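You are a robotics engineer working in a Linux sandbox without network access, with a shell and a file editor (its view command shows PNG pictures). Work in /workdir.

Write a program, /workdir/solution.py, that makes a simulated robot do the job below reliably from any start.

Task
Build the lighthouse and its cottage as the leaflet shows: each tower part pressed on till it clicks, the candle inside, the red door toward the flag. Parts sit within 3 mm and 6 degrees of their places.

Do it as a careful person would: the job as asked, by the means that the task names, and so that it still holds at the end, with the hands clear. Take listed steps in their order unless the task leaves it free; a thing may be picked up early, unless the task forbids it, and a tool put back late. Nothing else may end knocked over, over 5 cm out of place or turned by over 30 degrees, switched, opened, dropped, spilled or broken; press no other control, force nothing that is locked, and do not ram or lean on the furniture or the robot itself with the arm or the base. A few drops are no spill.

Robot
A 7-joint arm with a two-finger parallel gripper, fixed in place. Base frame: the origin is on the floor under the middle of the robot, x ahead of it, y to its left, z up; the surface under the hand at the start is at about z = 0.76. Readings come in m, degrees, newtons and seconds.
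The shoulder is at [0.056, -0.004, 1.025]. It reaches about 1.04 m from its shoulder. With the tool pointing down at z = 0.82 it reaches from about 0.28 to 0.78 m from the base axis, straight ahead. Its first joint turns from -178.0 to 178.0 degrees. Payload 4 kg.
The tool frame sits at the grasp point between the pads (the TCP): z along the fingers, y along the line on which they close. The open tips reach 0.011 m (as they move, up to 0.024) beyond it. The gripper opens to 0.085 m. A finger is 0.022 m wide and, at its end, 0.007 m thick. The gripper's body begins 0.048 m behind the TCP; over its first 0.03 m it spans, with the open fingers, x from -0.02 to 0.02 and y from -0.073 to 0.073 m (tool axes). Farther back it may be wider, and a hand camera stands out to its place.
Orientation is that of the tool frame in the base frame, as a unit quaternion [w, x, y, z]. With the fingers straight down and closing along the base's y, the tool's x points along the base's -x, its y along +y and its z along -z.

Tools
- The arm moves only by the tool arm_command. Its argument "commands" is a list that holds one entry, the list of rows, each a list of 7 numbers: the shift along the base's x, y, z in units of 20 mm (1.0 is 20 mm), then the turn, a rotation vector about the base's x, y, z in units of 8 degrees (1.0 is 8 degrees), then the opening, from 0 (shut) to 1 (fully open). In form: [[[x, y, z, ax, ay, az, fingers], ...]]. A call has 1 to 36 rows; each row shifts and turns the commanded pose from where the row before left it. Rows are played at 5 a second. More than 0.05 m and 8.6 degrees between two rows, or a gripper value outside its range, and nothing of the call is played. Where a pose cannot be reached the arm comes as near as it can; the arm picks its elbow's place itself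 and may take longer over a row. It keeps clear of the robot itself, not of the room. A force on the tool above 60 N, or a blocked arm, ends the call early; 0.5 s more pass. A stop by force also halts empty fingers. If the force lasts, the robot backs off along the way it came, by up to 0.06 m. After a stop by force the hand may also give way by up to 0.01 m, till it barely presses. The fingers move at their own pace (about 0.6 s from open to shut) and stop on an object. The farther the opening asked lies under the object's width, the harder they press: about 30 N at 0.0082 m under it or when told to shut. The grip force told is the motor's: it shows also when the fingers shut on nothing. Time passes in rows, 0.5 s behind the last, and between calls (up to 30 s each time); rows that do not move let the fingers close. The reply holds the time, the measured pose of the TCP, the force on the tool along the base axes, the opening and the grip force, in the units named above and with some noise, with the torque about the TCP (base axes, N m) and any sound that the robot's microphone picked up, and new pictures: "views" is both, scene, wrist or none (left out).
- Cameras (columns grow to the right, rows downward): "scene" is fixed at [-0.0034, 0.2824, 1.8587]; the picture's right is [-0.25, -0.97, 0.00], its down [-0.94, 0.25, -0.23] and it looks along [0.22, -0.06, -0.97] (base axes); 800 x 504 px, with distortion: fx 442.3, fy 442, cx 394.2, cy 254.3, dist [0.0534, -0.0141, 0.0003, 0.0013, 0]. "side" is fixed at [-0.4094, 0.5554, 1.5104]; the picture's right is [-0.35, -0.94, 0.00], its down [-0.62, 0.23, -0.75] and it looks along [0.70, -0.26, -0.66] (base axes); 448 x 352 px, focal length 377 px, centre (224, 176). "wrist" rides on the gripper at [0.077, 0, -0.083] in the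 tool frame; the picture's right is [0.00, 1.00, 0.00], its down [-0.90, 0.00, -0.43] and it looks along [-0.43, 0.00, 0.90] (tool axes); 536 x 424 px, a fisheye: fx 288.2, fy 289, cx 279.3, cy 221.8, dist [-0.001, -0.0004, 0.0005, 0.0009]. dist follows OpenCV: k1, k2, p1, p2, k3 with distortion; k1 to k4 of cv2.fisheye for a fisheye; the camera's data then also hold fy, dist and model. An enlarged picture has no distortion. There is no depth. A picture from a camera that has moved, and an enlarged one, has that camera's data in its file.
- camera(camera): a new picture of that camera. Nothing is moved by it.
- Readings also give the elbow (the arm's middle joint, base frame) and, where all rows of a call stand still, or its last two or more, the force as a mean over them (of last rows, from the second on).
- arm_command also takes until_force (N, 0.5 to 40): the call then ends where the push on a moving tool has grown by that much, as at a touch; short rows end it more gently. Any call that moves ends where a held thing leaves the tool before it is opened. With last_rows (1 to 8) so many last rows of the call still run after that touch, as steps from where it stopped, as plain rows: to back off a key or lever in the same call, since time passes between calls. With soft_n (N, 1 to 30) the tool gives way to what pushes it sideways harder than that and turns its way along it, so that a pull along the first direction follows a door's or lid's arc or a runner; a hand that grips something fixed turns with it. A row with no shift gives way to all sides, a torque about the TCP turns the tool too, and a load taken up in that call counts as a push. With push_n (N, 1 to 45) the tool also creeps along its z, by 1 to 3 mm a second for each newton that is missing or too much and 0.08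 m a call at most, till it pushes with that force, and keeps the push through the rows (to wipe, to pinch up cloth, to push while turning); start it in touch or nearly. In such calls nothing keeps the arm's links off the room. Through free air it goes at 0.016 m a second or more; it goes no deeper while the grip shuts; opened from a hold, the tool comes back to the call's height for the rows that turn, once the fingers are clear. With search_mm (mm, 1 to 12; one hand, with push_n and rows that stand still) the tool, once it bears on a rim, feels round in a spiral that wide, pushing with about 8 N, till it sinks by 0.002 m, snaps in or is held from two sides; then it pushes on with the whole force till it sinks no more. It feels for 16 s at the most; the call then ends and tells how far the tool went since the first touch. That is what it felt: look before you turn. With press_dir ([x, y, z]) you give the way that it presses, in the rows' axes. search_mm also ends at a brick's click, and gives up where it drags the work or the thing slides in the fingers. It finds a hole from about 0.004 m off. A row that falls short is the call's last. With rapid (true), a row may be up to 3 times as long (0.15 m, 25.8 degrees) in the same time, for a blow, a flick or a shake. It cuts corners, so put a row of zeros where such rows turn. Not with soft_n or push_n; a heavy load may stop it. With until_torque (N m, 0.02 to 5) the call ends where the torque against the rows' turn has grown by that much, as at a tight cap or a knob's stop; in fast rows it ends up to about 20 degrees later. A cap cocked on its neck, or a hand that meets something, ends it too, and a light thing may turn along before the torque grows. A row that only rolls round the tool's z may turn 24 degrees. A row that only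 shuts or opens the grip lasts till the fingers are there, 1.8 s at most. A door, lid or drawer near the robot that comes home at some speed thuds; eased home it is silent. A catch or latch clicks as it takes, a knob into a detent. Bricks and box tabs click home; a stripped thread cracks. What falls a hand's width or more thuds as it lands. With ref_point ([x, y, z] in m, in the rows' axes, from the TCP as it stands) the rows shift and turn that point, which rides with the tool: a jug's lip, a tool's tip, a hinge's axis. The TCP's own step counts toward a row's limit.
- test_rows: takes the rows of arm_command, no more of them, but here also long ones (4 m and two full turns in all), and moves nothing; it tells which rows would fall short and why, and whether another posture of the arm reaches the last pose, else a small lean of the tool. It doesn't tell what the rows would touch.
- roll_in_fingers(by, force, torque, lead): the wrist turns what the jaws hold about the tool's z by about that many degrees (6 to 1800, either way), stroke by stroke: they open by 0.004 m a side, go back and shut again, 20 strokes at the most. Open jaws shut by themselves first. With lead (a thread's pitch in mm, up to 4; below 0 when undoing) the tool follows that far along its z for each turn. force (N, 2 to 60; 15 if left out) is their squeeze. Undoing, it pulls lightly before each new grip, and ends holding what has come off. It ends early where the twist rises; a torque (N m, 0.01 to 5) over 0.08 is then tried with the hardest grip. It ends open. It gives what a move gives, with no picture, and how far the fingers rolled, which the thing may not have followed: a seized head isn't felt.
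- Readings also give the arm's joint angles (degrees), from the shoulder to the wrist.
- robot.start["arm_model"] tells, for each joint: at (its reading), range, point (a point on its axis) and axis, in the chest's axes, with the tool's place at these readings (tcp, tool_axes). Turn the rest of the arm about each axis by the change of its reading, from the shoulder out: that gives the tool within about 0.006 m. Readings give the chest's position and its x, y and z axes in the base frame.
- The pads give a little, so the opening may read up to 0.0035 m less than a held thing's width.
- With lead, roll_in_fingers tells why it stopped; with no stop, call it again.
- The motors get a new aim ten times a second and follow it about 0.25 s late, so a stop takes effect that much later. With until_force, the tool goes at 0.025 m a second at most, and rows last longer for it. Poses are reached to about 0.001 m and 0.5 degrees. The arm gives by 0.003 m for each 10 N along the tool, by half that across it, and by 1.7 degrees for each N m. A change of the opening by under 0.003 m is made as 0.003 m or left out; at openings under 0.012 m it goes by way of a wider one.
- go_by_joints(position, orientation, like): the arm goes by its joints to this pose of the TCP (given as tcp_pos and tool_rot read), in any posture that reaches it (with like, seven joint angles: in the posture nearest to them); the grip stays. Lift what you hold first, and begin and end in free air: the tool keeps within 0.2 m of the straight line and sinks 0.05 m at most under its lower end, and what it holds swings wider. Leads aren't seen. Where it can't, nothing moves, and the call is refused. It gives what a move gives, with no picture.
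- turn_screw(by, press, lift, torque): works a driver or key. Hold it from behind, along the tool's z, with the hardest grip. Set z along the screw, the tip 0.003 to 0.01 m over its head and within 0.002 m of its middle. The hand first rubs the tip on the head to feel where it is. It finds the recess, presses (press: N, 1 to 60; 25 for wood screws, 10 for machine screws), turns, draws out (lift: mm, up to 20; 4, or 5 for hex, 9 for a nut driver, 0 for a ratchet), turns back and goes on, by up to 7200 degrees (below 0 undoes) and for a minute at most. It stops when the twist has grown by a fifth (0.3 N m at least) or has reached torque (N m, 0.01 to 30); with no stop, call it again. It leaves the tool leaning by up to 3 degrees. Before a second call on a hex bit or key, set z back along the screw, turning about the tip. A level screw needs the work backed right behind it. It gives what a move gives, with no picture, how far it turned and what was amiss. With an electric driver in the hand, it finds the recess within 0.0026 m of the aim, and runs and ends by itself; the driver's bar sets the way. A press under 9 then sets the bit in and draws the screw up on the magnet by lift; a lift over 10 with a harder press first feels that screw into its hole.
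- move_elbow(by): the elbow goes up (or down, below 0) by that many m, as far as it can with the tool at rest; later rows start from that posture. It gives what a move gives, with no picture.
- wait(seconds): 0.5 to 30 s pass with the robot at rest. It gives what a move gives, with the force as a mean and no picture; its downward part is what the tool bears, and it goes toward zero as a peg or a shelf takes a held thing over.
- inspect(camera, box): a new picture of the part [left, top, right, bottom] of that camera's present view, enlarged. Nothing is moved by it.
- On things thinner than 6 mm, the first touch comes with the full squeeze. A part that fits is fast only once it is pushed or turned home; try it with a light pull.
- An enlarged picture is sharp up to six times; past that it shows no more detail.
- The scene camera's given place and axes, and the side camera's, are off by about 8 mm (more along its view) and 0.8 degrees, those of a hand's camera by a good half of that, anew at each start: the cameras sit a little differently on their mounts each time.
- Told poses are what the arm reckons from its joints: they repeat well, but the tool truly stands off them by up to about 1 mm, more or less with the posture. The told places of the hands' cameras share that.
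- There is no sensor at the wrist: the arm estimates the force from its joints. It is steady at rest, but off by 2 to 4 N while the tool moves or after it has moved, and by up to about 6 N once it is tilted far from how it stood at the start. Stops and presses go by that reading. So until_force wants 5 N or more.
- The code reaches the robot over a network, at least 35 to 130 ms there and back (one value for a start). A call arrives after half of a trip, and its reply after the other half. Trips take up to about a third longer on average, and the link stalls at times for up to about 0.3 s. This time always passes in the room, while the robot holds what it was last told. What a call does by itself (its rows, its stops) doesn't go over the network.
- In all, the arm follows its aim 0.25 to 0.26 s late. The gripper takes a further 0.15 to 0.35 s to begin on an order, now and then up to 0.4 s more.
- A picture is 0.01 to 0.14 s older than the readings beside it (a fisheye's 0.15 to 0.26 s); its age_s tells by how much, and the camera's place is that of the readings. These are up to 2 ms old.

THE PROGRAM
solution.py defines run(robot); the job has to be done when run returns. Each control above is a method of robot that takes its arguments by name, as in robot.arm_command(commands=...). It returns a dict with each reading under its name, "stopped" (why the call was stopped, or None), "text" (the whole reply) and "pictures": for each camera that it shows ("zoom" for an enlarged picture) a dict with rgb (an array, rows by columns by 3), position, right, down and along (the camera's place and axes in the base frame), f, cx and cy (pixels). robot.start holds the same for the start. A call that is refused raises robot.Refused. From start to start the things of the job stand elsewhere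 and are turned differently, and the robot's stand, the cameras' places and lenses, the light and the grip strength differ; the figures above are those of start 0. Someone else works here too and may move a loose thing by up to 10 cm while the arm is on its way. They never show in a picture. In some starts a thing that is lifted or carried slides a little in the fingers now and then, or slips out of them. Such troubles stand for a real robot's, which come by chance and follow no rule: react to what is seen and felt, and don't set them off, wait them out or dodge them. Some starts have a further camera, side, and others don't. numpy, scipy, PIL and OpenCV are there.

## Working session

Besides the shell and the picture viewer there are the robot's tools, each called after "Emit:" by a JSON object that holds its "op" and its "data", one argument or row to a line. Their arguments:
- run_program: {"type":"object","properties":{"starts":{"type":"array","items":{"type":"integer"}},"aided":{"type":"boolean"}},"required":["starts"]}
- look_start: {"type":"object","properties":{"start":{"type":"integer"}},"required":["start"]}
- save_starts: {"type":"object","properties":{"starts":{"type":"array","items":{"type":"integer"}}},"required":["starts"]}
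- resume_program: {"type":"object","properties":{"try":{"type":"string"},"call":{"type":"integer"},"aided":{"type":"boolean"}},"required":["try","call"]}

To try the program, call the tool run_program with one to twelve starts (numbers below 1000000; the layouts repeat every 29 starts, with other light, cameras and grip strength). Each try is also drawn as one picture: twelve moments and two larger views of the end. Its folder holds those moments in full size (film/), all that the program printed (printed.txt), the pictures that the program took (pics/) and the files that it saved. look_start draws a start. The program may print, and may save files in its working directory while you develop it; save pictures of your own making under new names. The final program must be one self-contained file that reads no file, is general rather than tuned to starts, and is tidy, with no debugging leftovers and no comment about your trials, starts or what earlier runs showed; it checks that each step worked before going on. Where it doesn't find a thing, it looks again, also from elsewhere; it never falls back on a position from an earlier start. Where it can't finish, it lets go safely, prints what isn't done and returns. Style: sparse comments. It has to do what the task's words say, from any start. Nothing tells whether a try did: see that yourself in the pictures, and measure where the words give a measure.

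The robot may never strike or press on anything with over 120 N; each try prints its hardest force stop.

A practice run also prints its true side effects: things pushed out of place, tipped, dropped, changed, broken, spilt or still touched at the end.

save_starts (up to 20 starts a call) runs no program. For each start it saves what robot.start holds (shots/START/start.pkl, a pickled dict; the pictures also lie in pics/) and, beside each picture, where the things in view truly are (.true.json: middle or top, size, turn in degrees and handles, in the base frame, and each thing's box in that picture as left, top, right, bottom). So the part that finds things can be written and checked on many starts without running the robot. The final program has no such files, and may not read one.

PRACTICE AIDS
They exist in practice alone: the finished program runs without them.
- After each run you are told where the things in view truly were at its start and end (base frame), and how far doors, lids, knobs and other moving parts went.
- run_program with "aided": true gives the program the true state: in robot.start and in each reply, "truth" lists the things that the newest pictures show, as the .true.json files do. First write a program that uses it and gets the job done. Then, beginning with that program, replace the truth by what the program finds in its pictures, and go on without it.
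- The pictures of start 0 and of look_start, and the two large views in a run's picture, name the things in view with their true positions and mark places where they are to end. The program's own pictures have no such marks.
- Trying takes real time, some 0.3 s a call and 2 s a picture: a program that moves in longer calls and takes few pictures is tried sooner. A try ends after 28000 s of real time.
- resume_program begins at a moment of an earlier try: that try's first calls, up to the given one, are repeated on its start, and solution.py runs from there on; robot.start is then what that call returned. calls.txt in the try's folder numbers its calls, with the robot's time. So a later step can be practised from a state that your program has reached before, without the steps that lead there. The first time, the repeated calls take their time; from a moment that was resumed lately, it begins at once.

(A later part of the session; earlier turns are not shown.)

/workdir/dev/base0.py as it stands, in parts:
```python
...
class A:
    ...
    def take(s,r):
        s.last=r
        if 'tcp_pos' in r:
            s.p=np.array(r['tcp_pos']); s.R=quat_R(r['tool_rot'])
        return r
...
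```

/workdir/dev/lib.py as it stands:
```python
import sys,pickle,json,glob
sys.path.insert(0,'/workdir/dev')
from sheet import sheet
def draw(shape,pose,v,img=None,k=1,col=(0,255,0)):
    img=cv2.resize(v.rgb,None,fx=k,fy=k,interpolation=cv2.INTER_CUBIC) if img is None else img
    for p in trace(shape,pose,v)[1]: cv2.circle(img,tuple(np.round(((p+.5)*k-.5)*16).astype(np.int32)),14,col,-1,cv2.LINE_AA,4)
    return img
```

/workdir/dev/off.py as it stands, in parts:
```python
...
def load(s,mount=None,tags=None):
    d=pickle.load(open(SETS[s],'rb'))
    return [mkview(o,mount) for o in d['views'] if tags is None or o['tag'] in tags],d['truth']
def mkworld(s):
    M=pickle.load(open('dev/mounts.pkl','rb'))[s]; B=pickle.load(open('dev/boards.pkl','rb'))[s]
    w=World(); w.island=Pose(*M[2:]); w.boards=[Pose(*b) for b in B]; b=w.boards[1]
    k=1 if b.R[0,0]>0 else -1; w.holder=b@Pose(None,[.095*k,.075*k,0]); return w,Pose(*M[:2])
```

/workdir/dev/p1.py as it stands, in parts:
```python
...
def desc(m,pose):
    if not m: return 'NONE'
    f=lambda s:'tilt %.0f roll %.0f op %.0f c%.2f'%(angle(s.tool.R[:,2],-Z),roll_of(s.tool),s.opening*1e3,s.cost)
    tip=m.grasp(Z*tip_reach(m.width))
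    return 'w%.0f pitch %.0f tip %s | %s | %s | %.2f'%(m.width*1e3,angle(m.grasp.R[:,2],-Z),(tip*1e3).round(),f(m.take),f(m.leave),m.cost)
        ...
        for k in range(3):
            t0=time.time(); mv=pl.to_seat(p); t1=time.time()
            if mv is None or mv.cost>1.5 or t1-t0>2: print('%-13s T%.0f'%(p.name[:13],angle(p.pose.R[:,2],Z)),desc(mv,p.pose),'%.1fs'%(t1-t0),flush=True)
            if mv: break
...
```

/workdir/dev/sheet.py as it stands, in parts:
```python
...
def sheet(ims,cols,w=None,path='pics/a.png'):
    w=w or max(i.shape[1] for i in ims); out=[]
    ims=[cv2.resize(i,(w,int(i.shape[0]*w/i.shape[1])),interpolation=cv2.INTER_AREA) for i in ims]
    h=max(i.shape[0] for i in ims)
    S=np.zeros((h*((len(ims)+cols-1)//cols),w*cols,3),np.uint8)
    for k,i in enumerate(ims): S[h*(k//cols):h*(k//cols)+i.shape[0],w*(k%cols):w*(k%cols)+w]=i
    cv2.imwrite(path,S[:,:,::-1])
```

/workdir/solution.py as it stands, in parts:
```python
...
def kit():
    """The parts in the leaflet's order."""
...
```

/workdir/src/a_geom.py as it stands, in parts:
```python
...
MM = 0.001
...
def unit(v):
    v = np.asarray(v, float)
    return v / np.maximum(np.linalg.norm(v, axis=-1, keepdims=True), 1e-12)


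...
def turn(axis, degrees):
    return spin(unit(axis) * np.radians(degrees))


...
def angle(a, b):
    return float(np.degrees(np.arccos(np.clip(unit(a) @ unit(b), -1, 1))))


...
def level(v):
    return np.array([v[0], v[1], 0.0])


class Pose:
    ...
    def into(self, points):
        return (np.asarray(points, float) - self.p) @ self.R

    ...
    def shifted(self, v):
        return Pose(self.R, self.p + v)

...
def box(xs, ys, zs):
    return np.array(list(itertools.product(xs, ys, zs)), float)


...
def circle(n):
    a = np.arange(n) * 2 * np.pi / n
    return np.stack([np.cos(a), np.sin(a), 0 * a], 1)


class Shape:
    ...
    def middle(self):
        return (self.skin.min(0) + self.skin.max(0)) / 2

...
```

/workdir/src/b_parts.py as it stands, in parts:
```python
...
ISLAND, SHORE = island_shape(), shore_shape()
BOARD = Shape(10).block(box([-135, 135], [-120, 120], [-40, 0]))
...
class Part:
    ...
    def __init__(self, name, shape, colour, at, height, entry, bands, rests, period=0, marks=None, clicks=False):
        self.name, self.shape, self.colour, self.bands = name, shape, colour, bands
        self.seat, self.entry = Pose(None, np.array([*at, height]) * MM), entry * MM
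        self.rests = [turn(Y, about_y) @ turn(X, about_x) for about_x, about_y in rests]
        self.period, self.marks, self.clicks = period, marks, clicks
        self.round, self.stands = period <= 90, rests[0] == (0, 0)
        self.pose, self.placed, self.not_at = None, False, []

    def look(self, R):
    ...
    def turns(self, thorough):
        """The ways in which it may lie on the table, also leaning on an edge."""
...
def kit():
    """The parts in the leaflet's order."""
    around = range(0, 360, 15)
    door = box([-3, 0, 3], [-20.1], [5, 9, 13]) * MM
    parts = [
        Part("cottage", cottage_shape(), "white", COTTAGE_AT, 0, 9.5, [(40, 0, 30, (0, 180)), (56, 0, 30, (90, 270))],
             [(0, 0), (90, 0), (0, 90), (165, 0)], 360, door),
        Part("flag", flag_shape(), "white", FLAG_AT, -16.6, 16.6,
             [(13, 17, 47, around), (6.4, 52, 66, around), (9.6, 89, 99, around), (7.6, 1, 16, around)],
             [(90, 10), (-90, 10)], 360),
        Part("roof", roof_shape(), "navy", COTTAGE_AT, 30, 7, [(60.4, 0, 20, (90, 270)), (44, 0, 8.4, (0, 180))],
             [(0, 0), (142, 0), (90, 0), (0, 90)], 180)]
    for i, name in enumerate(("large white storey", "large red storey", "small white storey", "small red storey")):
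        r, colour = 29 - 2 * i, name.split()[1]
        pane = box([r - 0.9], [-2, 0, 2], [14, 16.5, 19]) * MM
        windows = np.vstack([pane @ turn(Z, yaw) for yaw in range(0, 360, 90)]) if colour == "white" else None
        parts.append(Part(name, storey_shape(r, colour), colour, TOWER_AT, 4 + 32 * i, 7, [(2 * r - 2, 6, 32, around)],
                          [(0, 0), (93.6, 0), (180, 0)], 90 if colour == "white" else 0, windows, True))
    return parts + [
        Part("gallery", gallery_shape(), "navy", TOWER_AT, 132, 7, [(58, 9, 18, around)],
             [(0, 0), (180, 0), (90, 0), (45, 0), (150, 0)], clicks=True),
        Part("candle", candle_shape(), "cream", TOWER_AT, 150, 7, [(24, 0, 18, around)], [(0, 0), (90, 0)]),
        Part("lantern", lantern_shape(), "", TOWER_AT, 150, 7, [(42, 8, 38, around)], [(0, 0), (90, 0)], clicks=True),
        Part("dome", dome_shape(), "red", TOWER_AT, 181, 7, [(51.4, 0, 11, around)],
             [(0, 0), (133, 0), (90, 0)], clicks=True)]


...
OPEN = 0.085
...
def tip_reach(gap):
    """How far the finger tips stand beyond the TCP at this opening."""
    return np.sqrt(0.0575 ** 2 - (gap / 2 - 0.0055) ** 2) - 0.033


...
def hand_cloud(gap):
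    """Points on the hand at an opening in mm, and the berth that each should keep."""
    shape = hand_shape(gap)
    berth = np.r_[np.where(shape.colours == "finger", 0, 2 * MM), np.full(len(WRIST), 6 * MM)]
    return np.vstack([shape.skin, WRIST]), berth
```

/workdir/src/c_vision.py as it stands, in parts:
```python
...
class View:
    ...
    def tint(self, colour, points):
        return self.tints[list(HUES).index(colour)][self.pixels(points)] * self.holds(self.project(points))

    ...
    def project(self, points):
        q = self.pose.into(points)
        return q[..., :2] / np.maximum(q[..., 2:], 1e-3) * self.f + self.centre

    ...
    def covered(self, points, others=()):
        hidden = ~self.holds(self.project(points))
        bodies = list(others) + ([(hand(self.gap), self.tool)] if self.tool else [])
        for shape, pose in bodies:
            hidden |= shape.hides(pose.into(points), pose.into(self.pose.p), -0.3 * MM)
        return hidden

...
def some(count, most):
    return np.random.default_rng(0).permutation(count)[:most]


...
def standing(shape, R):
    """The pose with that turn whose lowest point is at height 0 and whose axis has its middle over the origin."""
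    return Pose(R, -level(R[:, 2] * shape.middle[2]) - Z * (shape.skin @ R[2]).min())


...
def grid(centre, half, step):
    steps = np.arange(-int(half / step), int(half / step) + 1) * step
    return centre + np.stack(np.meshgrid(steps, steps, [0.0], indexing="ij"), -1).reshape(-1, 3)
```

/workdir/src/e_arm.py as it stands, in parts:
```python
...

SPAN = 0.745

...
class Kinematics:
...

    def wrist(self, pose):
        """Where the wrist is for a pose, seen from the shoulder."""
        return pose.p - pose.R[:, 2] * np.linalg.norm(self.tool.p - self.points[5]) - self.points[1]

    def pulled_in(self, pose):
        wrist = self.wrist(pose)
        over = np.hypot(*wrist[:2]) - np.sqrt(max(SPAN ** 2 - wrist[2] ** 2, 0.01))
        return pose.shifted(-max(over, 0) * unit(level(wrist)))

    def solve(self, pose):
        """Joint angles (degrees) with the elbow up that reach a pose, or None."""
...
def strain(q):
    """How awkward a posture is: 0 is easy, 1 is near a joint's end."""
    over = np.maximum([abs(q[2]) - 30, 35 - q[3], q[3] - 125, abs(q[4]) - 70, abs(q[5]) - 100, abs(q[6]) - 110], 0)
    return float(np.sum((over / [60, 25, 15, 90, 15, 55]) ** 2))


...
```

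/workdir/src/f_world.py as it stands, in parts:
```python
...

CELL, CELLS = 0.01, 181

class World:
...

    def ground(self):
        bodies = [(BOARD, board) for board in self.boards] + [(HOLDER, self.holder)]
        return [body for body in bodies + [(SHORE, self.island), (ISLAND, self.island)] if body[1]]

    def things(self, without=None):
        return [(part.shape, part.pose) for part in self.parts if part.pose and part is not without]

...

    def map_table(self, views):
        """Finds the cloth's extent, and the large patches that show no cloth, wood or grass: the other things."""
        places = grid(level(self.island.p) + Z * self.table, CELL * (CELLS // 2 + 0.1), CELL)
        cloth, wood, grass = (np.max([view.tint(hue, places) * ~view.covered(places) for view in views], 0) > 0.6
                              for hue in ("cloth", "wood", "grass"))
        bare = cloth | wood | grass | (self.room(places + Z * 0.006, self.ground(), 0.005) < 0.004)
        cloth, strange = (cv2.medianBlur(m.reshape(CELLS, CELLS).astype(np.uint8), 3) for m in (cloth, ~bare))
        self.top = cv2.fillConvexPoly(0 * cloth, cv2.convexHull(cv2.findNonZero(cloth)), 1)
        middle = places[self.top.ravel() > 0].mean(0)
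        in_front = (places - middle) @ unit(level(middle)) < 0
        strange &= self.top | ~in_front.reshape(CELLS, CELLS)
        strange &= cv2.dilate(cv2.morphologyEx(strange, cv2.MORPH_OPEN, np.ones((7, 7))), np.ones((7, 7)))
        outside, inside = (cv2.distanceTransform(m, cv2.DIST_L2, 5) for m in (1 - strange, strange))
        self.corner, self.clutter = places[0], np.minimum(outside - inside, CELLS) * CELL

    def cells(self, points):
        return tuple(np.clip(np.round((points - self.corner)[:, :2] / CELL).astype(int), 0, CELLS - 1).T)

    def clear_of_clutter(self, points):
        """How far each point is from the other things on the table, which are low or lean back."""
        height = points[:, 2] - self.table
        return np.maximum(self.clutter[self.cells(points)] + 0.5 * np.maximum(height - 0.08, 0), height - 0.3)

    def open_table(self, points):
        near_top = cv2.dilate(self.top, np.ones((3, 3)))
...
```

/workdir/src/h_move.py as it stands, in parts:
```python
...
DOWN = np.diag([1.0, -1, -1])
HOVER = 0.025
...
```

```bash
cd /workdir && cat > src/i_plan.py <<'E'


# ---------------------------------------------------------------- choosing grasps

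@functools.lru_cache(maxsize=None)
def pad_places(width, bottom, top, pitch):
    """Where the TCP may be, in the plane of a band's axis, for the pads to cover it; with a cost, best first."""
    R, tip = DOWN @ turn(Y, pitch), tip_reach(width * MM) / MM
    axis = np.outer(np.linspace(bottom, top, 24), Z)
    step = np.clip((top - bottom) / 8, 1.5, 4)
    across = np.arange(-int(18 / step), int(18 / step) + 1) * step
    places = axis.mean(0) - box(across, [0], tip - np.arange(-10, min(width, 26), 0.9)) @ R.T
    x, _, z = ((axis - places[:, None]) @ R).transpose(2, 0, 1)
    held = np.clip(np.min([11 - np.abs(x), tip - z, z - tip + 36], 0) / 4, 0, 1)
    length = held.mean(1) * (top - bottom)
    off_middle, depth = ((held * a).sum(1) / (held.sum(1) + 1e-9) for a in (x, tip - z))
    cost = 6 / np.clip(length, 0.1, 20) + (off_middle / 9) ** 2 + (depth / 40) ** 2
    order = [i for i in np.argsort(cost) if length[i] > 2.5]
    return places[order] * MM, cost[order]


class Grips:
    """All the ways to set the hand round a part, in the part's frame, up to an angle with its axis."""

    def __init__(self, part, steepest):
        self.kinds = [(band, pitch, direction) for band in part.bands for direction in band[3]
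                      for pitch in range(-165, 181, 15) if abs(pitch) <= steepest]
        self.turns = np.array([turn(Z, direction) @ DOWN @ turn(Y, pitch) for _, pitch, direction in self.kinds])
        heights = np.array([(band[1] + band[2]) / 2 * MM for band, _, _ in self.kinds])
        self.places = np.outer(heights, Z) - 0.018 * self.turns[:, :, 2]
        self.costs = np.abs(heights - part.shape.middle[2]) / 0.1 + [
            0.2 * part.bands.index(band) + part.stands * 0.6 * min(abs(pitch) / 15, 1.5) for band, pitch, _ in self.kinds]


grips_of = functools.lru_cache(maxsize=None)(Grips)


class Stance:
    """The hand round a part: its pose, the opening it comes and goes with and how far back it is clear."""

    def __init__(self, tool, opening, back, cost):
        self.tool, self.opening, self.back, self.cost = tool, opening, back, cost


class Move:
    """A way to take a part and set it down at target; grasp is the tool's pose in the part's frame."""

    def __init__(self, grasp, width, take, leave, target, cost):
        self.grasp, self.width, self.take, self.leave, self.target, self.cost = grasp, width, take, leave, target, cost


class Planner:
    def __init__(self, world, model):
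        self.world, self.model = world, model

    def unease(self, grips, pose, chosen=slice(None)):
        """A cheap measure of how awkward each grip is for the arm."""
        at = pose(grips.places[chosen])
        x, y, z = np.moveaxis(pose.R @ grips.turns[chosen], -1, 0)
        out = unit(at * [1, 1, 0])
        side = x + x[:, 2:] / (1.001 - z[:, 2:]) * (z - Z)
        roll = np.degrees(np.arccos(np.clip((unit(side) * out).sum(1), -1, 1)))
        tilt = np.degrees(np.arccos(np.clip(-z[:, 2], -1, 1)))
        stretch = np.linalg.norm(self.model.wrist(at, z), axis=1) - SPAN
        return ((tilt / 50) ** 2 + 99 * (tilt > 68) + (y[:, 2] / 0.4) ** 2 + np.minimum((z * out).sum(1), 0) ** 2
                + roll / 600 + (np.maximum(roll - 80, 0) / 60) ** 2
                + 0.5 * np.maximum(1 + stretch / 0.03, 0) ** 2 + 99 * (stretch > 0.005))

    def tip_room(self, part, pose, R, places, width):
        """For each TCP place, how far the finger tips stay from everything but the part."""
        across = np.outer([-1, 1], np.array([0.5, 5, 10]) + width / 2).ravel()
        tips = box([-11, 0, 11], across, [0]) * MM + Z * tip_reach(width * MM)
        points = pose(places[:, None] + tips @ R.T).reshape(-1, 3)
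        return self.world.room(points, self.world.bodies(part), 0.004).reshape(len(places), -1).min(1)

    def stance(self, part, pose, grasp, width, rise=0.0):
        """How the hand fits round a part at a pose, or None."""
        world, tool = self.world, pose @ grasp
        skin = grasp.into(part.shape.skin)
        back = max(tip_reach(width * MM) - skin[np.abs(skin[:, 0]) < 0.02, 2].min() + 0.012, 0.035)
        beneath = [BOARD, SHORE] + [other.shape for other in world.parts if rise and other.placed and other.stands]
        low_bodies = [body for body in world.bodies(part) if body[0] in beneath]
        tall_bodies = [body for body in world.bodies(part) if body[0] not in beneath]
        best = None
        for play, price in ((18, 0), (11, 0.15), (6, 0.6)):
            gap = int(min(width + play, OPEN / MM))
            (opened, berth), (shut, shut_berth) = hand_cloud(gap), hand_cloud(int(width))
            sweep = np.vstack([opened - Z * back * share for share in (0, 0.33, 0.67, 1)])
            if world.room(grasp(sweep), [(part.shape, Pose())], 0.002, False).min() < 1.5 * MM:
                continue
            points, berth = tool(np.vstack([sweep, shut])), np.r_[np.tile(berth, 4), shut_berth]
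            low, beside = ((world.room(points, bodies, 0.014, bodies is low_bodies) - berth).min()
                           for bodies in (low_bodies, tall_bodies))
            if low < -0.3 * MM or beside < 1.5 * MM:
                continue
            crowding = (0.3 * max(1 - low / (2 * MM), 0) ** 2 + 2 * max(1 - beside / (7 * MM), 0) ** 2
                        + 8 * min(max(1 - world.clear_of_clutter(points).min() / 0.015, 0), 2) ** 2)
            if best is None or price + crowding < best.cost:
                best = Stance(tool, gap * MM, back, price + crowding)
            if crowding < 0.15:
                break
        for shift in (0 * Z, -back * tool.R[:, 2], Z * (rise + 0.02)) if best else ():
            joints = self.model.solve(tool.shifted(shift))
            if joints is None:
                return None
            best.cost += strain(joints) / 3
        return best

    def move(self, part, targets, steepest, limit, rise=0.0):
        """The best Move from the part's pose to one of (pose, cost), or None."""
        grips, pose = grips_of(part, steepest), part.pose
        here = grips.costs + self.unease(grips, pose)
        for tool in part.failed:
            here += 1.2 * (((pose.R @ grips.turns) * tool.R).sum((1, 2)) > 2.9)
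        chosen = np.flatnonzero(here < limit)
        if not targets or not len(chosen):
            return None
        totals = here[chosen, None] + np.array([cost + self.unease(grips, at, chosen) for at, cost in targets]).T
        best = None
        for n in np.argsort(totals.min(1)):
            (band, pitch, direction), R, total = grips.kinds[chosen[n]], grips.turns[chosen[n]], totals[n]
            places, costs = pad_places(*band[:3], pitch)
            if total.min() + costs[0] > limit:
                continue
            places = places @ turn(Z, direction).T
            room, takes = self.tip_room(part, pose, R, places, band[0]), {}
            places, costs, room = places[room > 0], costs[room > 0], room[room > 0]
            for k in np.argsort(total)[:6] if len(places) else ():
                if total[k] + costs[0] + 0.05 > limit:
                    break
                target = targets[k][0]
                least = np.minimum(room, self.tip_room(part, target, R, places, band[0]))
                i = np.argmin(costs + 0.6 * np.maximum(1 - least / (3 * MM), 0) ** 2 + 99 * (least < 0))
                grasp, cost = Pose(R, places[i]), total[k] + costs[i] + 99 * (least[i] < 0)
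                if cost + 0.05 > limit:
                    continue
                if i not in takes:
                    takes[i] = self.stance(part, pose, grasp, band[0])
                if not takes[i] or cost + takes[i].cost + 0.05 > limit:
                    break
                leave = self.stance(part, target, grasp, band[0], rise)
                if leave and cost + takes[i].cost + leave.cost < limit:
                    limit = cost + takes[i].cost + leave.cost
                    best = Move(grasp, band[0] * MM, takes[i], leave, target, limit)
        return best

    def seats(self, part):
        """The flag may go in at any turn, to be set right afterwards."""
        return [(self.world.island @ part.seat @ Pose(turn(Z, yaw)), 0 if part.stands or not yaw else 0.6)
                for yaw in range(0, 360, part.stands and part.period or 15)]

    def to_seat(self, part, limit):
        return self.move(part, self.seats(part), part.steepest, limit, part.entry + HOVER)

    def free_spots(self, part):
        """Up to three roomy places on the boards."""
        world = self.world
        places = np.vstack([board(grid(0 * Z, 0.091, 0.015)) for board in world.boards])
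        room = world.room(places + Z * 0.015, [b for b in world.bodies(part) if b[0] is not BOARD], 0.08, False)
        cost = -room + 0.3 * np.maximum(np.abs(np.linalg.norm(places[:, :2], axis=1) - 0.6) - 0.08, 0)
        cost += 0.04 * np.linalg.norm(places - part.pose.p, axis=1)
        spots = []
        for place in places[np.argsort(cost)]:
            if len(spots) < 3 and all(np.linalg.norm(place - spot) > 0.06 for spot in spots):
                spots.append(place)
        return spots

    def resting(self, part, rests, onward, steepest):
        """Poses clear of other things on a board, each with the cost of going on from it to one of onward."""
        others = [body for body in self.world.bodies(part) if body[0] is not BOARD]
        shape, grips, targets = part.shape, grips_of(part, steepest), []
        then = grips.costs + np.min([cost + self.unease(grips, at) for at, cost in onward], 0)
        for (rank, spot), rest, yaw in itertools.product(enumerate(self.free_spots(part)), rests, range(0, 360, 30)):
            pose = standing(shape, turn(Z, yaw) @ rest).shifted(spot)
            if self.world.room(pose(shape.skin[some(len(shape.skin), 150)]), others, 0.02, False).min() > 0.012:
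                targets.append((pose, 0.2 * rank + (then + self.unease(grips, pose)).min()))
        return [(pose, 2 * (cost - min(cost for _, cost in targets))) for pose, cost in targets]

    def to_board(self, part):
        """The best Move to a place and turn on a board from which the part is easier to take, or None."""
        ready = self.resting(part, part.rests[:1] if part.stands else part.rests, self.seats(part), part.steepest)
        move = self.move(part, ready, 180, 14)
        if move or not ready or not part.stands or angle(part.pose.R[:, 2], Z) < 60:
            return move
        rolls = [turn(X, 90) @ turn(Z, yaw) for yaw in range(0, 360, 30 if part.round else 90)]
        return self.move(part, self.resting(part, rolls, ready, 180), 180, 14)
E
python3 - <<'E'
import re
p='/workdir/src/e_arm.py'; s=open(p).read()
s=s.replace("SPAN = 0.745","SPAN = 0.732")
s=s.replace('''    def wrist(self, pose):
        """Where the wrist is for a pose, seen from the shoulder."""
        return pose.p - pose.R[:, 2] * np.linalg.norm(self.tool.p - self.points[5]) - self.points[1]
''','''    def wrist(self, tcp, direction):
        """Where the wrist is, seen from the shoulder."""
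        return tcp - direction * np.linalg.norm(self.tool.p - self.points[5]) - self.points[1]
''')
s=s.replace("wrist = self.wrist(pose)","wrist = self.wrist(pose.p, pose.R[:, 2])")
open(p,'w').write(s)
p='/workdir/src/b_parts.py'; s=open(p).read()
s=s.replace("""        self.pose, self.placed, self.not_at = None, False, []
""","""        self.steepest = 15 if self.stands else 75
        self.pose, self.placed, self.last_at, self.not_at, self.failed = None, False, None, [], []
""")
s=s.replace("around = range(0, 360, 15)","around, finely = range(0, 360, 15), range(0, 360, 5)")
s=s.replace("[(13, 17, 47, around), (6.4, 52, 66, around), (9.6, 89, 99, around), (7.6, 1, 16, around)]","[(13, 17, 47, finely), (6.4, 52, 66, finely), (7.6, 1, 16, finely), (9.6, 90, 98, finely)]")
open(p,'w').write(s)
p='/workdir/dev/p1.py'; s=open(p).read()
s=s.replace("mv=pl.to_seat(p)","mv=pl.to_seat(p,(4 if p.stands else 5.5) if k==0 else 10)").replace("mv.cost>1.5 or t1-t0>2","mv.cost>2 or t1-t0>3 or k")
open(p,'w').write(s)
E
(OMP_NUM_THREADS=1 python3 dev/p1.py 0 3 6 9 10 > /tmp/a.txt 2>&1 &  OMP_NUM_THREADS=1 python3 dev/p1.py 11 13 14 16 19 > /tmp/b.txt 2>&1; wait); cat /tmp/a.txt /tmp/b.txt
```

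```text
== 0
flag          T90 w6 pitch 60 tip [ 0. -0. 53.] | tilt 30 roll 32 op 17 c0.96 | tilt 60 roll -87 op 24 c0.00 | 5.12 0.9s
== 3
flag          T90 NONE 0.1s
   stage w6 pitch 75 tip [ 0. -0. 55.] | tilt 20 roll 85 op 24 c0.48 | tilt 21 roll -9 op 17 c0.51 | 5.34 0.6s
flag          T90 w13 pitch 45 tip [-0. -1. 28.] | tilt 45 roll -10 op 31 c0.28 | tilt 45 roll -83 op 31 c0.00 | 3.66 0.2s
candle        T1 w24 pitch 15 tip [ 4.  1. 11.] | tilt 14 roll -7 op 42 c0.00 | tilt 15 roll -4 op 42 c0.04 | 2.02 0.3s
== 6
flag          T90 w13 pitch 60 tip [ 0. -0. 27.] | tilt 30 roll -71 op 31 c0.39 | tilt 60 roll 44 op 31 c0.21 | 4.82 0.6s
== 9
flag          T90 NONE 0.1s
   stage w6 pitch 120 tip [ 0. -0. 65.] | tilt 30 roll 23 op 24 c0.30 | tilt 30 roll 62 op 24 c0.17 | 3.02 0.4s
flag          T90 w6 pitch 60 tip [ 0. -0. 55.] | tilt 30 roll 60 op 24 c0.19 | tilt 60 roll 24 op 24 c0.03 | 3.74 0.6s
== 10
cottage       T1 NONE 0.0s
   stage w56 pitch 15 tip [-0. -2.  8.] | tilt 14 roll -23 op 74 c0.04 | tilt 15 roll -80 op 74 c0.05 | 1.69 0.0s
cottage       T0 w40 pitch 0 tip [0. 0. 8.] | tilt 0 roll 11 op 58 c0.00 | tilt 0 roll -80 op 58 c0.00 | 0.58 0.0s
flag          T83 w10 pitch 60 tip [ 0. -1. 90.] | tilt 23 roll 1 op 27 c0.15 | tilt 60 roll -80 op 27 c0.02 | 4.72 0.8s
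small white s T1 w48 pitch 15 tip [ 1.  2. 10.] | tilt 15 roll 1 op 66 c0.55 | tilt 15 roll -13 op 66 c0.00 | 2.09 0.1s
== 11
flag          T90 w13 pitch 30 tip [-0.  4. 31.] | tilt 60 roll -13 op 31 c0.18 | tilt 30 roll -51 op 31 c0.00 | 3.94 0.5s
dome          T0 w51 pitch 15 tip [3. 1. 5.] | tilt 15 roll -2 op 69 c0.00 | tilt 15 roll 4 op 69 c0.00 | 2.16 0.3s
== 13
flag          T90 w6 pitch 60 tip [ 0. -0. 53.] | tilt 30 roll -13 op 24 c0.24 | tilt 60 roll -39 op 24 c0.03 | 4.54 1.0s
== 14
flag          T90 w10 pitch 60 tip [ 0. -1. 88.] | tilt 30 roll -8 op 27 c0.23 | tilt 60 roll -83 op 27 c0.00 | 5.13 0.9s
candle        T27 w24 pitch 15 tip [-3.  3. 11.] | tilt 12 roll -78 op 42 c0.00 | tilt 15 roll -0 op 42 c0.04 | 2.19 0.4s
== 16
flag          T90 NONE 0.1s
   stage NONE 1.9s
== 19
flag          T90 w13 pitch 60 tip [ 0. -1. 32.] | tilt 30 roll -92 op 31 c0.18 | tilt 60 roll -40 op 31 c0.14 | 4.33 1.8s
candle        T90 NONE 0.0s
   stage w24 pitch 60 tip [-0. -0. 11.] | tilt 33 roll 101 op 42 c0.88 | tilt 60 roll -38 op 42 c0.12 | 6.66 0.8s
candle        T0 w24 pitch 0 tip [0. 0. 9.] | tilt 0 roll -7 op 42 c0.00 | tilt 0 roll -6 op 42 c0.00 | 0.97 0.2s
```

```bash
cd /workdir && cat > dev/p4.py <<'E'
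exec(open('/workdir/dev/off.py').read())
s=16
w,m=mkworld(s); V,T=load(s,m); w.map_table([v for v in V if v.tag in('wide','tower board','cottage board')])
for p,q in zip(w.parts,pickle.load(open(f'dev/stock{s}.pkl','rb'))): p.pose=Pose(*q)
ims=[]
for v in [v for v in V if v.tag=='cottage board']:
    places=grid(level(w.parts[1].pose.p)+Z*.76,.2,.01); c=w.clutter[w.cells(places)]
    img=v.rgb.copy()
    for uv in v.project(places[c<=0]): cv2.circle(img,tuple(int(a) for a in uv),1,(255,0,255),-1)
    ims.append(img)
sheet(ims,2,800)
pl=Planner(w,Kinematics(pickle.load(open(f'shots/{s}/start.pkl','rb'))))
p=w.parts[1]
w.clutter[:]=1
exec(open('dev/p1.py').read().split('for s in')[0].split('\n',1)[1])
mv=pl.to_board(p); print(desc(mv,p.pose))
E
OMP_NUM_THREADS=1 python3 dev/p4.py; ls shots/16/pics shots/9/pics
```

```text
w10 pitch 120 tip [  0.  -1. 100.] | tilt 30 roll 27 op 27 c0.08 | tilt 30 roll -87 op 27 c0.26 | 4.38
shots/16/pics:
000_scene.json
000_scene.png
000_scene.true.json
000_side.json
000_side.png
000_side.true.json
000_wrist.json
000_wrist.png
000_wrist.true.json

shots/9/pics:
000_scene.json
000_scene.png
000_scene.true.json
000_side.json
000_side.png
000_side.true.json
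000_wrist.json
000_wrist.png
000_wrist.true.json
```

View /workdir/pics/a.png

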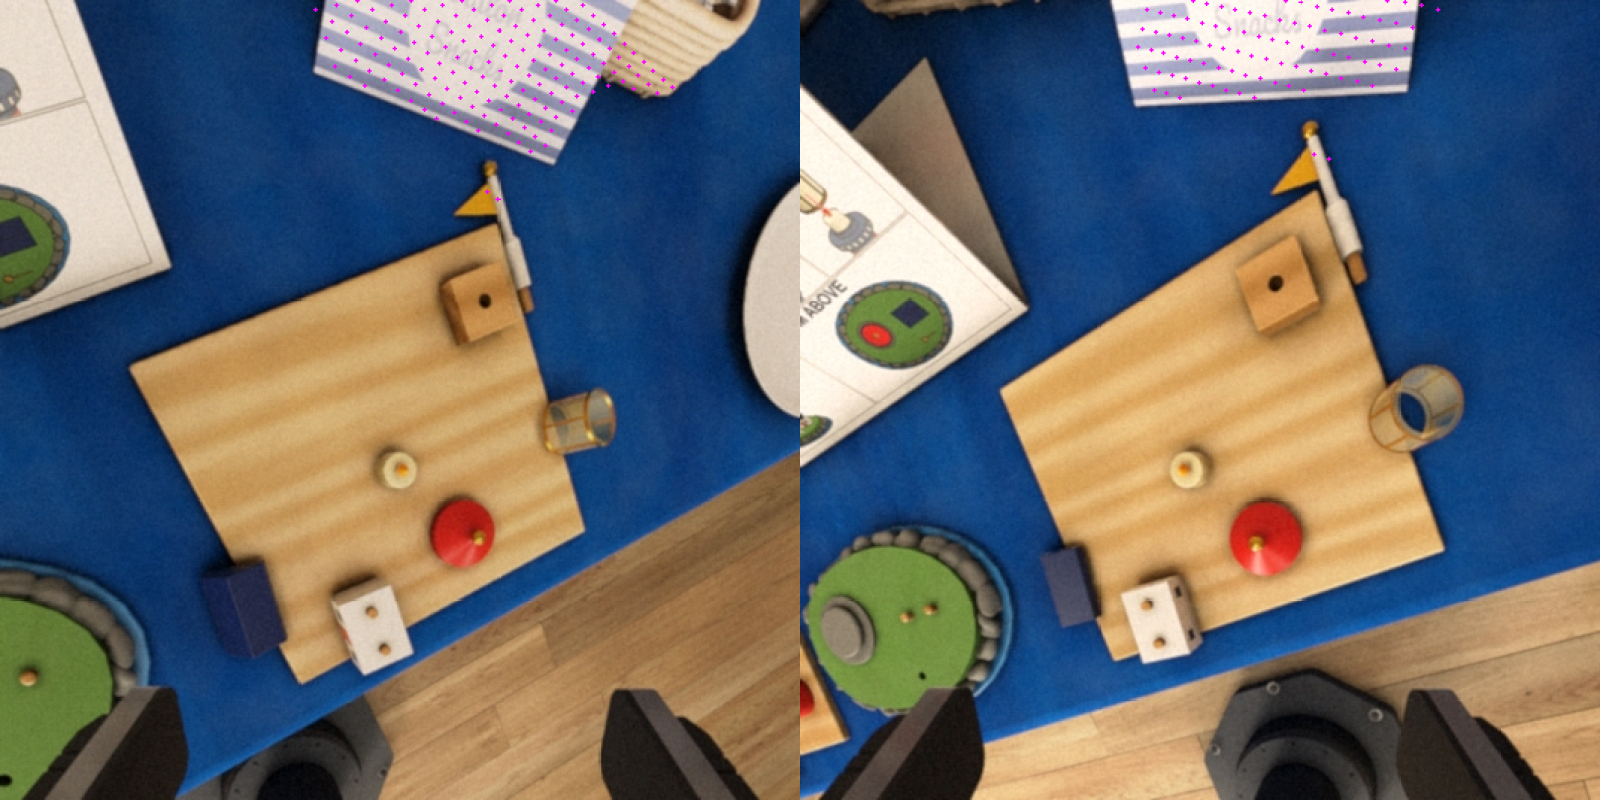

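```bash
cd /workdir && python3 - <<'E'
p='/workdir/src/f_world.py'; s=open(p).read()
a=s.index("CELL, CELLS"); b=s.index("    def ground(self)")
s=s[:a]+'''CELL, CELLS = 0.01, 241


class World:
    """What is known of the table and the things on it."""

    def __init__(self):
        self.table, self.parts = 0.76, kit()
        self.island, self.holder, self.boards = None, None, []
        self.places = grid(Z * self.table, CELL * (CELLS // 2 + 0.1), CELL)
        self.cloth, self.bare = np.zeros((2, CELLS * CELLS), bool)
        self.top, self.clutter = np.ones((CELLS, CELLS), np.uint8), np.ones((CELLS, CELLS))

'''+s[b:]
a=s.index("    def map_table"); b=s.index("    def clear_of_clutter")
s=s[:a]+'''    def map_table(self, views):
        """Finds the cloth's extent, and the large patches that show no cloth, wood or grass: the other things."""
        places = self.places
        for view in views:
            cloth, wood, grass = (view.tint(hue, places) > 0.6 for hue in ("cloth", "wood", "grass"))
            seen = cloth | wood | grass
            seen[seen] = ~view.covered(places[seen])
            self.cloth, self.bare = self.cloth | (seen & cloth), self.bare | seen
        self.bare |= self.room(places + Z * 0.006, self.ground(), 0.005) < 0.004
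        cloth, strange = (cv2.medianBlur(m.reshape(CELLS, CELLS).astype(np.uint8), 3) for m in (self.cloth, ~self.bare))
        self.top = cv2.fillConvexPoly(0 * cloth, cv2.convexHull(cv2.findNonZero(cloth)), 1)
        middle = places[self.top.ravel() > 0].mean(0)
        in_front = (places - middle) @ unit(level(middle)) < 0
        strange &= self.top | ~in_front.reshape(CELLS, CELLS)
        large = cv2.morphologyEx(strange, cv2.MORPH_OPEN, np.ones((7, 7)))
        for _ in range(3):
            large = strange & cv2.dilate(large, np.ones((3, 3)))
        outside, inside = (cv2.distanceTransform(m, cv2.DIST_L2, 5) for m in (1 - large, large))
        self.clutter = np.minimum(outside - inside, CELLS) * CELL

    def cells(self, points):
        return tuple(np.clip(np.round(points[:, :2] / CELL).astype(int) + CELLS // 2, 0, CELLS - 1).T)

'''+s[b:]
open(p,'w').write(s)
E
OMP_NUM_THREADS=1 python3 dev/p1.py 16 9; cat runs/007_start2/printed.txt | head -60; ls runs; sed -n 1,200p dev/e3.py 2>/dev/null | head -120
```

```text
== 16
flag          T90 NONE 0.1s
   stage NONE 2.0s
== 9
flag          T90 NONE 0.1s
   stage w6 pitch 120 tip [ 0. -0. 65.] | tilt 30 roll 23 op 24 c0.30 | tilt 30 roll 62 op 24 c0.17 | 3.02 0.4s
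flag          T90 w6 pitch 60 tip [ 0. -0. 55.] | tilt 30 roll 60 op 24 c0.19 | tilt 60 roll 24 op 24 c0.03 | 3.74 0.6s
[54.8, 30.1, 9.9, 65.5, -5.2, 84.7, -0.7] 7.9 [0.3999, 0.3998, 1.0496]
white cottage
  fit [0.3 1.4 1. ] 0.74 [41.4, 42.8, 24.5, 73.4, -17.8, 67.7, -49.9]
  at t 15.5 [0.5569, 0.2726, 0.8012] F [0.5, 1.6, -1.1] gap 0.0541 0.1 []
  shut t 16.8 [0.5565, 0.2724, 0.8008] F [1.1, 1.6, -1.1] gap 0.04 33.1 ['mean force: [0.85, 1.82, -1.0]']
  lift t 18.2 [0.5567, 0.2724, 0.8508] F [1.7, 0.3, -1.3] gap 0.04 32.5 []
  held [ 0.42 -1.38 33.87] [ 0.021  0.005 -1.   ] exp [ 0.    0.   30.64] 0.68
  err [ 0.1  0.5 30.2] [66.6, 46.6, 27.5, 76.4, -20.9, 62.6, -81.7]
  err [-0.1  0.4 11.7] [1.8, 1.3, -1.7] 0.04
  6 [0.4 0.5 6.1] t 25.3 [0.4109, 0.4428, 0.8297] F [1.2, 0.2, -0.1] gap 0.04 33.1 []
  3 [0.7 0.5 3.1] t 26.4 [0.4112, 0.4428, 0.8267] F [2.4, 1.1, -0.6] gap 0.04 32.8 []
  1 [0.8 0.5 2.3] t 27.2 [0.4113, 0.4428, 0.8259] F [1.9, 0.9, 1.1] gap 0.04 32.2 []
  -1 [0.9 0.4 2.2] t 28.0 [0.4114, 0.4427, 0.8258] F [1.3, 0.2, 4.5] gap 0.04 32.9 []
  -3 [0.9 0.4 2.1] t 28.9 [0.4114, 0.4427, 0.8257] F [0.2, -0.9, 7.9] gap 0.04 32.8 []
  -5 [0.9 0.4 2.1] t 29.7 [0.4114, 0.4427, 0.8257] F [-0.2, -1.4, 11.1] gap 0.04 32.6 []
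  -7 [0.9 0.4 2. ] t 30.6 [0.4114, 0.4427, 0.8256] F [-1.1, -2.2, 14.3] gap 0.04 32.8 []
  -9 [0.9 0.5 2. ] t 31.4 [0.4114, 0.4428, 0.8256] F [-0.2, -2.8, 17.1] gap 0.04 32.9 []
  -11 [0.9 0.5 2. ] t 32.2 [0.4114, 0.4428, 0.8256] F [-2.4, -4.2, 20.3] gap 0.04 32.6 []
  relax t 33.0 [0.4113, 0.4428, 0.8256] F [3.1, 1.4, 2.3] gap 0.04 32.3 []
  done [0.6 0.5 2. ] 0.5 0.75
large white storey
  fit [0.1 2.8 1.5] 0.6 [63.0, 60.2, -39.3, 44.3, 33.6, 83.8, -44.4]
  at t 47.1 [0.2284, 0.6344, 0.7984] F [2.0, 0.6, 0.9] gap 0.0708 0.2 []
  shut t 49.0 [0.2284, 0.6344, 0.7989] F [2.0, 0.9, 0.5] gap 0.0559 32.8 ['mean force: [2.14, 0.91, 0.4]']
  lift t 50.4 [0.2284, 0.6345, 0.8485] F [1.8, 1.5, -1.8] gap 0.0559 32.3 []
  held [ 0.43 -1.2  27.69] [-0.004  0.006 -1.   ] exp [ 0.   0.  27.7] 0.72
  err [-0.5  0.8 30.1] [42.3, 55.0, -41.4, 68.1, 35.6, 69.6, -38.3]
  err [-0.6  1.  10.8] [1.9, 2.6, -0.9] 0.0559
  6 [0.4 1.2 7.9] t 57.1 [0.3479, 0.5162, 0.8293] F [1.8, 1.7, 1.8] gap 0.0559 33.2 []
  3 [0.6 0.9 3.9] t 58.2 [0.3481, 0.5159, 0.8253] F [3.4, 0.6, 0.6] gap 0.0559 32.9 []
  1 [0.6 0.9 3.8] t 59.0 [0.3481, 0.5159, 0.8252] F [3.2, 0.1, 2.8] gap 0.0559 33.0 []
  -1 [0.7 1.  3.7] t 59.9 [0.3482, 0.516, 0.8251] F [3.1, -0.7, 5.9] gap 0.0559 32.9 []
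  -3 [0.7 1.1 3.6] t 60.7 [0.3482, 0.5161, 0.825] F [2.5, -1.6, 9.3] gap 0.0559 32.8 []
  -5 [0.7 1.2 3.6] t 61.6 [0.3482, 0.5162, 0.825] F [2.0, -3.0, 12.4] gap 0.0559 32.9 []
  -7 [0.8 1.3 3.5] t 62.4 [0.3483, 0.5163, 0.8249] F [1.3, -3.9, 15.6] gap 0.0559 32.9 []
  -9 [0.8 1.4 3.4] t 63.3 [0.3483, 0.5164, 0.8248] F [0.9, -4.9, 18.7] gap 0.0559 32.5 []
  -11 [1.1 1.3 2.3] t 64.1 [0.3486, 0.5163, 0.8237] F [1.2, -4.5, 20.2] gap 0.0559 32.8 ['heard: snap']
  relax t 65.0 [0.3486, 0.5163, 0.8237] F [4.7, 0.4, 3.0] gap 0.0559 32.7 []
  done [0.7 1.4 2.7] 0.1 0.59
large red storey
  fit [-0.3  2.   1.3] 0.79 [57.2, 45.9, -41.2, 77.2, 30.7, 68.5, -56.1]
  at t 75.4 [0.1658, 0.5344, 0.7982] F [1.4, -0.5, -3.1] gap 0.0672 0.1 []
  shut t 77.1 [0.1667, 0.5352, 0.7999] F [0.6, -0.3, -1.2] gap 0.0524 33.1 ['mean force: [0.69, -0.59, -2.12]']
  lift t 78.6 [0.1667, 0.5354, 0.8489] F [1.8, 1.7, -1.3] gap 0.0524 32.4 []
  held [-0.34 -1.04 28.94] [-0.005  0.004 -1.   ] exp [ 0.    0.   28.53] 0.78
  err [ 0.   1.4 30.7] [43.2, 52.3, -40.1, 65.5, 32.7, 73.1, -36.2]
  err [ 0.1  0.4 11.2] [1.5, 2.9, -1.4] 0.0524
  6 [0.5 1.  7.2] t 85.3 [0.3485, 0.5166, 0.8618] F [2.9, 2.4, -0.9] gap 0.0524 32.6 []
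  3 [0.4 1.  4. ] t 86.3 [0.3484, 0.5166, 0.8586] F [4.7, 1.7, -1.3] gap 0.0524 32.7 []
  1 [0.5 1.  3.6] t 87.2 [0.3485, 0.5166, 0.8582] F [4.6, 1.4, 2.6] gap 0.0524 32.3 []
  -1 [0.5 1.  3.5] t 88.0 [0.3485, 0.5166, 0.8581] F [4.2, 0.2, 6.1] gap 0.0524 32.7 []
  -3 [0.5 1.1 3.5] t 88.9 [0.3485, 0.5167, 0.8581] F [3.8, -1.0, 9.0] gap 0.0524 32.9 []
  -5 [0.5 1.2 3.4] t 89.7 [0.3485, 0.5168, 0.858] F [3.4, -1.7, 12.1] gap 0.0524 33.0 []
  -7 [0.6 1.4 3.4] t 90.5 [0.3486, 0.517, 0.858] F [3.0, -2.7, 14.9] gap 0.0524 32.3 []
  -9 [0.6 1.5 3.3] t 91.4 [0.3486, 0.5171, 0.8579] F [2.5, -3.8, 18.3] gap 0.0524 32.4 []
  -11 [0.7 1.5 3.2] t 92.2 [0.3487, 0.5171, 0.8578] F [2.2, -4.3, 19.5] gap 0.0524 33.6 []
  relax t 93.1 [0.3488, 0.5171, 0.8581] F [4.0, 0.1, 4.6] gap 0.0524 32.6 []
  done [0.7 1.3 3.5] 0.3 0.79
small white storey
  fit [-1.3  3.2  1. ] 0.58 [64.6, 60.5, -41.7, 44.1, 35.7, 84.8, -26.8]
002_start1
003_start1
004_start2
005_start2
006_start2
007_start2
008_start0
008_start9
009_start10
009_start11
009_start13
009_start14
009_start16
009_start19
009_start3
009_start6
def run(robot):
    a=A(robot); out=[]
    T={t['name']:t for t in robot.start['truth']}
    fix=Pose(spin(np.radians([0.17,0.07,-0.15])),[.0031,-.00176,-.00305])
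    def brief(tag,r):
        extra=[l for l in r['text'].split('\n') if not any(l.startswith(k) for k in('clock','tcp_pos','tool_rot','contact_f','moment','finger_','joint','elbow','chest'))]
        print(' ',tag,'t',r['clock'],r['tcp_pos'],'F',r['contact_force'],'gap',r['finger_gap'],r['finger_force'],extra)
    cmd=[Pose(a.R,a.p)]
    def go(P,g=None,step=.035,hold=0,sync=False,**kw):
        if not sync: a.p,a.R=cmd[0].p,cmd[0].R
        r=a.move(P.p,P.R,g=g,step=step,hold=hold,**kw); cmd[0]=Pose(a.R,a.p) if r['stopped'] else P
        return r
    def see(tag,pt,half):
        z=a.zoom(pt,half); v=View(z['pictures']['zoom'],Pose(a.R,a.p),a.last['finger_gap'],fix); 
        out.append(dict(tag=tag,p=a.p,R=a.R,pic=z['pictures']['zoom'],gap=a.last['finger_gap'],truth=z.get('truth'))); pickle.dump(out,open('views.pkl','wb'))
        return v
    isl=Pose(turn(Z,-45),[.3731,.4719,.7897])
    r=a.take(robot.go_by_joints(position=[.4,.4,1.05],orientation=R_quat(tool(-135)),like=[45,25,0,80,0,75,0])); print(r['joint angles'],r['clock'],r['tcp_pos']); cmd[0]=Pose(a.R,a.p)
    tow=[-.0496,.0127]
    jobs=[('white cottage',[.0485,.0067,0],.040,.008,-34,None),('large white storey',[*tow,.004],.057,.008,-135,0),('large red storey',[*tow,.036],.053,.008,-135,0),('small white storey',[*tow,.068],.049,.008,-100,0),('small red storey',[*tow,.1],.045,.008,-135,0),
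          ('blue gallery',[*tow,.132],.058,.006,-135,0),('battery candle',[*tow,.150],.024,.009,-135,0),('clear lantern',[*tow,.150],.042,.018,-135,0),('red dome',[*tow,.181],.051,.002,-80,0)]
    for n,seat,w,low,yaw,rnd in jobs:
        print(n)
        sh=S[n]; P=Pose(turn(Z,T[n]['yaw']),[*T[n]['centre'][:2],.769]); tip=(np.sqrt(57.5**2-(w*500-5.5)**2)-33)*MM
        if rnd is None: yaw=T[n]['yaw']
        G=Pose(tool(yaw),P.p+Z*(low+tip))
        go(Pose(a.R,[*a.p[:2],1.05])); go(Pose(G.R,[*G.p[:2],1.05]),g=1); r=go(G.shifted(Z*.1),hold=1)
        v=see(n,P(sh.middle),.05); P1=fit(sh,P,[v],[2,1.5,1,.5,.3,.2],stiffness_of(.01,5,5,.3)); print('  fit',((P1.p-P.p)*1e3).round(1),round(edge_score(sh,P1,[v]),2),r['joint angles']); P=P1
        G=Pose(G.R,P.p+Z*(low+tip))
        go(G,g=min(1,(w+.014)/.085),step=.02); brief('at',a.last)
        brief('shut',go(G,g=0))
        brief('lift',go(G.shifted(Z*.05),step=.02,hold=1))
        Tn=Pose(a.R,a.p); Q=Tn@G.inv()@P; v=see(n+' held',Q(sh.middle),.042); Q1=fit(sh,Q,[v],[1.5,1,.5,.3,.2,.15])
        H=Tn.inv()@Q1; print('  held',(H.p*1e3).round(2),(H.R[:,2]).round(3),'exp',((G.inv()@P).p*1e3).round(2),round(edge_score(sh,Q1,[v]),2))
        goal=isl@Pose(None,seat)
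        if rnd is None: goal=goal@Pose(turn(Z,180))
        else: goal=Pose(swing(Q1.R[:,2],Z)@Q1.R,goal.p)
        K=goal@H.inv()
        go(Pose(a.R,[*a.p[:2],max(K.p[2]+.05,.9)])); go(Pose(K.R,[*K.p[:2],max(K.p[2]+.05,.9)])); r=go(K.shifted(Z*.03),hold=1); print('  err',((a.p-K.p)*1e3).round(1),r['joint angles'])
        v=see(n+' hover',goal.p+Z*.025,.06)
        r=go(K.shifted(Z*.011),step=.01,hold=1); print('  err',((a.p-K.p)*1e3).round(1),r['contact_force'],r['finger_gap'])
        for dz in (.006,.003,.001,-.001,-.003,-.005,-.007,-.009,-.011):
            r=go(K.shifted(Z*dz),step=.003); brief('%.0f %s'%(dz*1e3,((a.p-K.p)*1e3).round(1)),r)
            if 'click' in r['text'] or r['contact_force'][2]>(35 if 'candle' not in n else 5): break
        brief('relax',go(K)); go(K,g=min(1,(w+.014)/.085)); go(K.shifted(Z*.06),hold=1)
        v=see(n+' done',goal.p+Z*.02,.06); Q=fit(sh,goal,[v],[1.5,1,.5,.3,.2,.15]); print('  done',((Q.p-goal.p)*1e3).round(1),round(angle(Q.R[:,2],Z),1),round(edge_score(sh,Q,[v]),2))
    go(Pose(a.R,[.35,.35,1.1]))
    print('\n'*3000)
```

```bash
cd /workdir && sed -i 's/^w.clutter\[:\]=1/C=w.clutter.copy(); w.clutter[:]=1/' dev/p4.py && cat >> dev/p4.py <<'E'
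w.clutter=C; pts=mv.take.tool(hand_cloud(27)[0]); c=w.clear_of_clutter(pts); i=c.argmin(); print(c[i],hand_cloud(27)[0][i]*1e3,pts[i]*1e3, p.pose(Z*.095)*1e3)
i,j=[a[0] for a in w.cells(p.pose(Z*.095)[None])]; print((C[i-6:i+7,j-6:j+7]*100).round().astype(int))
E
OMP_NUM_THREADS=1 python3 dev/p4.py
```

```text
w10 pitch 120 tip [  0.  -1. 100.] | tilt 30 roll 27 op 27 c0.08 | tilt 30 roll -87 op 27 c0.26 | 4.38
-0.009999999776482582 [11.   13.5  23.94] [847.16 253.32 772.38] [827.7  253.33 767.52]
[[10  9  9  9  8  8  8  8  7  7  7  7  6]
 [ 9  8  8  8  7  7  7  7  6  6  6  6  5]
 [ 8  7  7  7  6  6  6  6  5  5  5  5  4]
 [ 7  6  6  6  5  5  5  5  4  4  4  4  4]
 [ 6  5  5  5  4  4  4  4  4  3  3  3  3]
 [ 5  4  4  4  4  3  3  3  3  2  2  2  2]
 [ 4  4  3  3  3  2  2  2  2  1  1  1  1]
 [ 4  3  2  2  2  1  1  1  1  1 -1 -1 -1]
 [ 3  2  1  1  1  1 -1 -1 -1 -1 -1 -2 -2]
 [ 2  1  1 -1 -1 -1 -1 -2 -2 -2 -2 -3 -3]
 [ 2  1 -1 -1 -2 -2 -2 -3 -3 -3 -3 -4 -4]
 [ 2  1  1 -1 -2 -3 -3 -4 -4 -4 -4 -4 -5]
 [ 2  1  1 -1 -2 -3 -4 -4 -5 -5 -5 -5 -6]]
```

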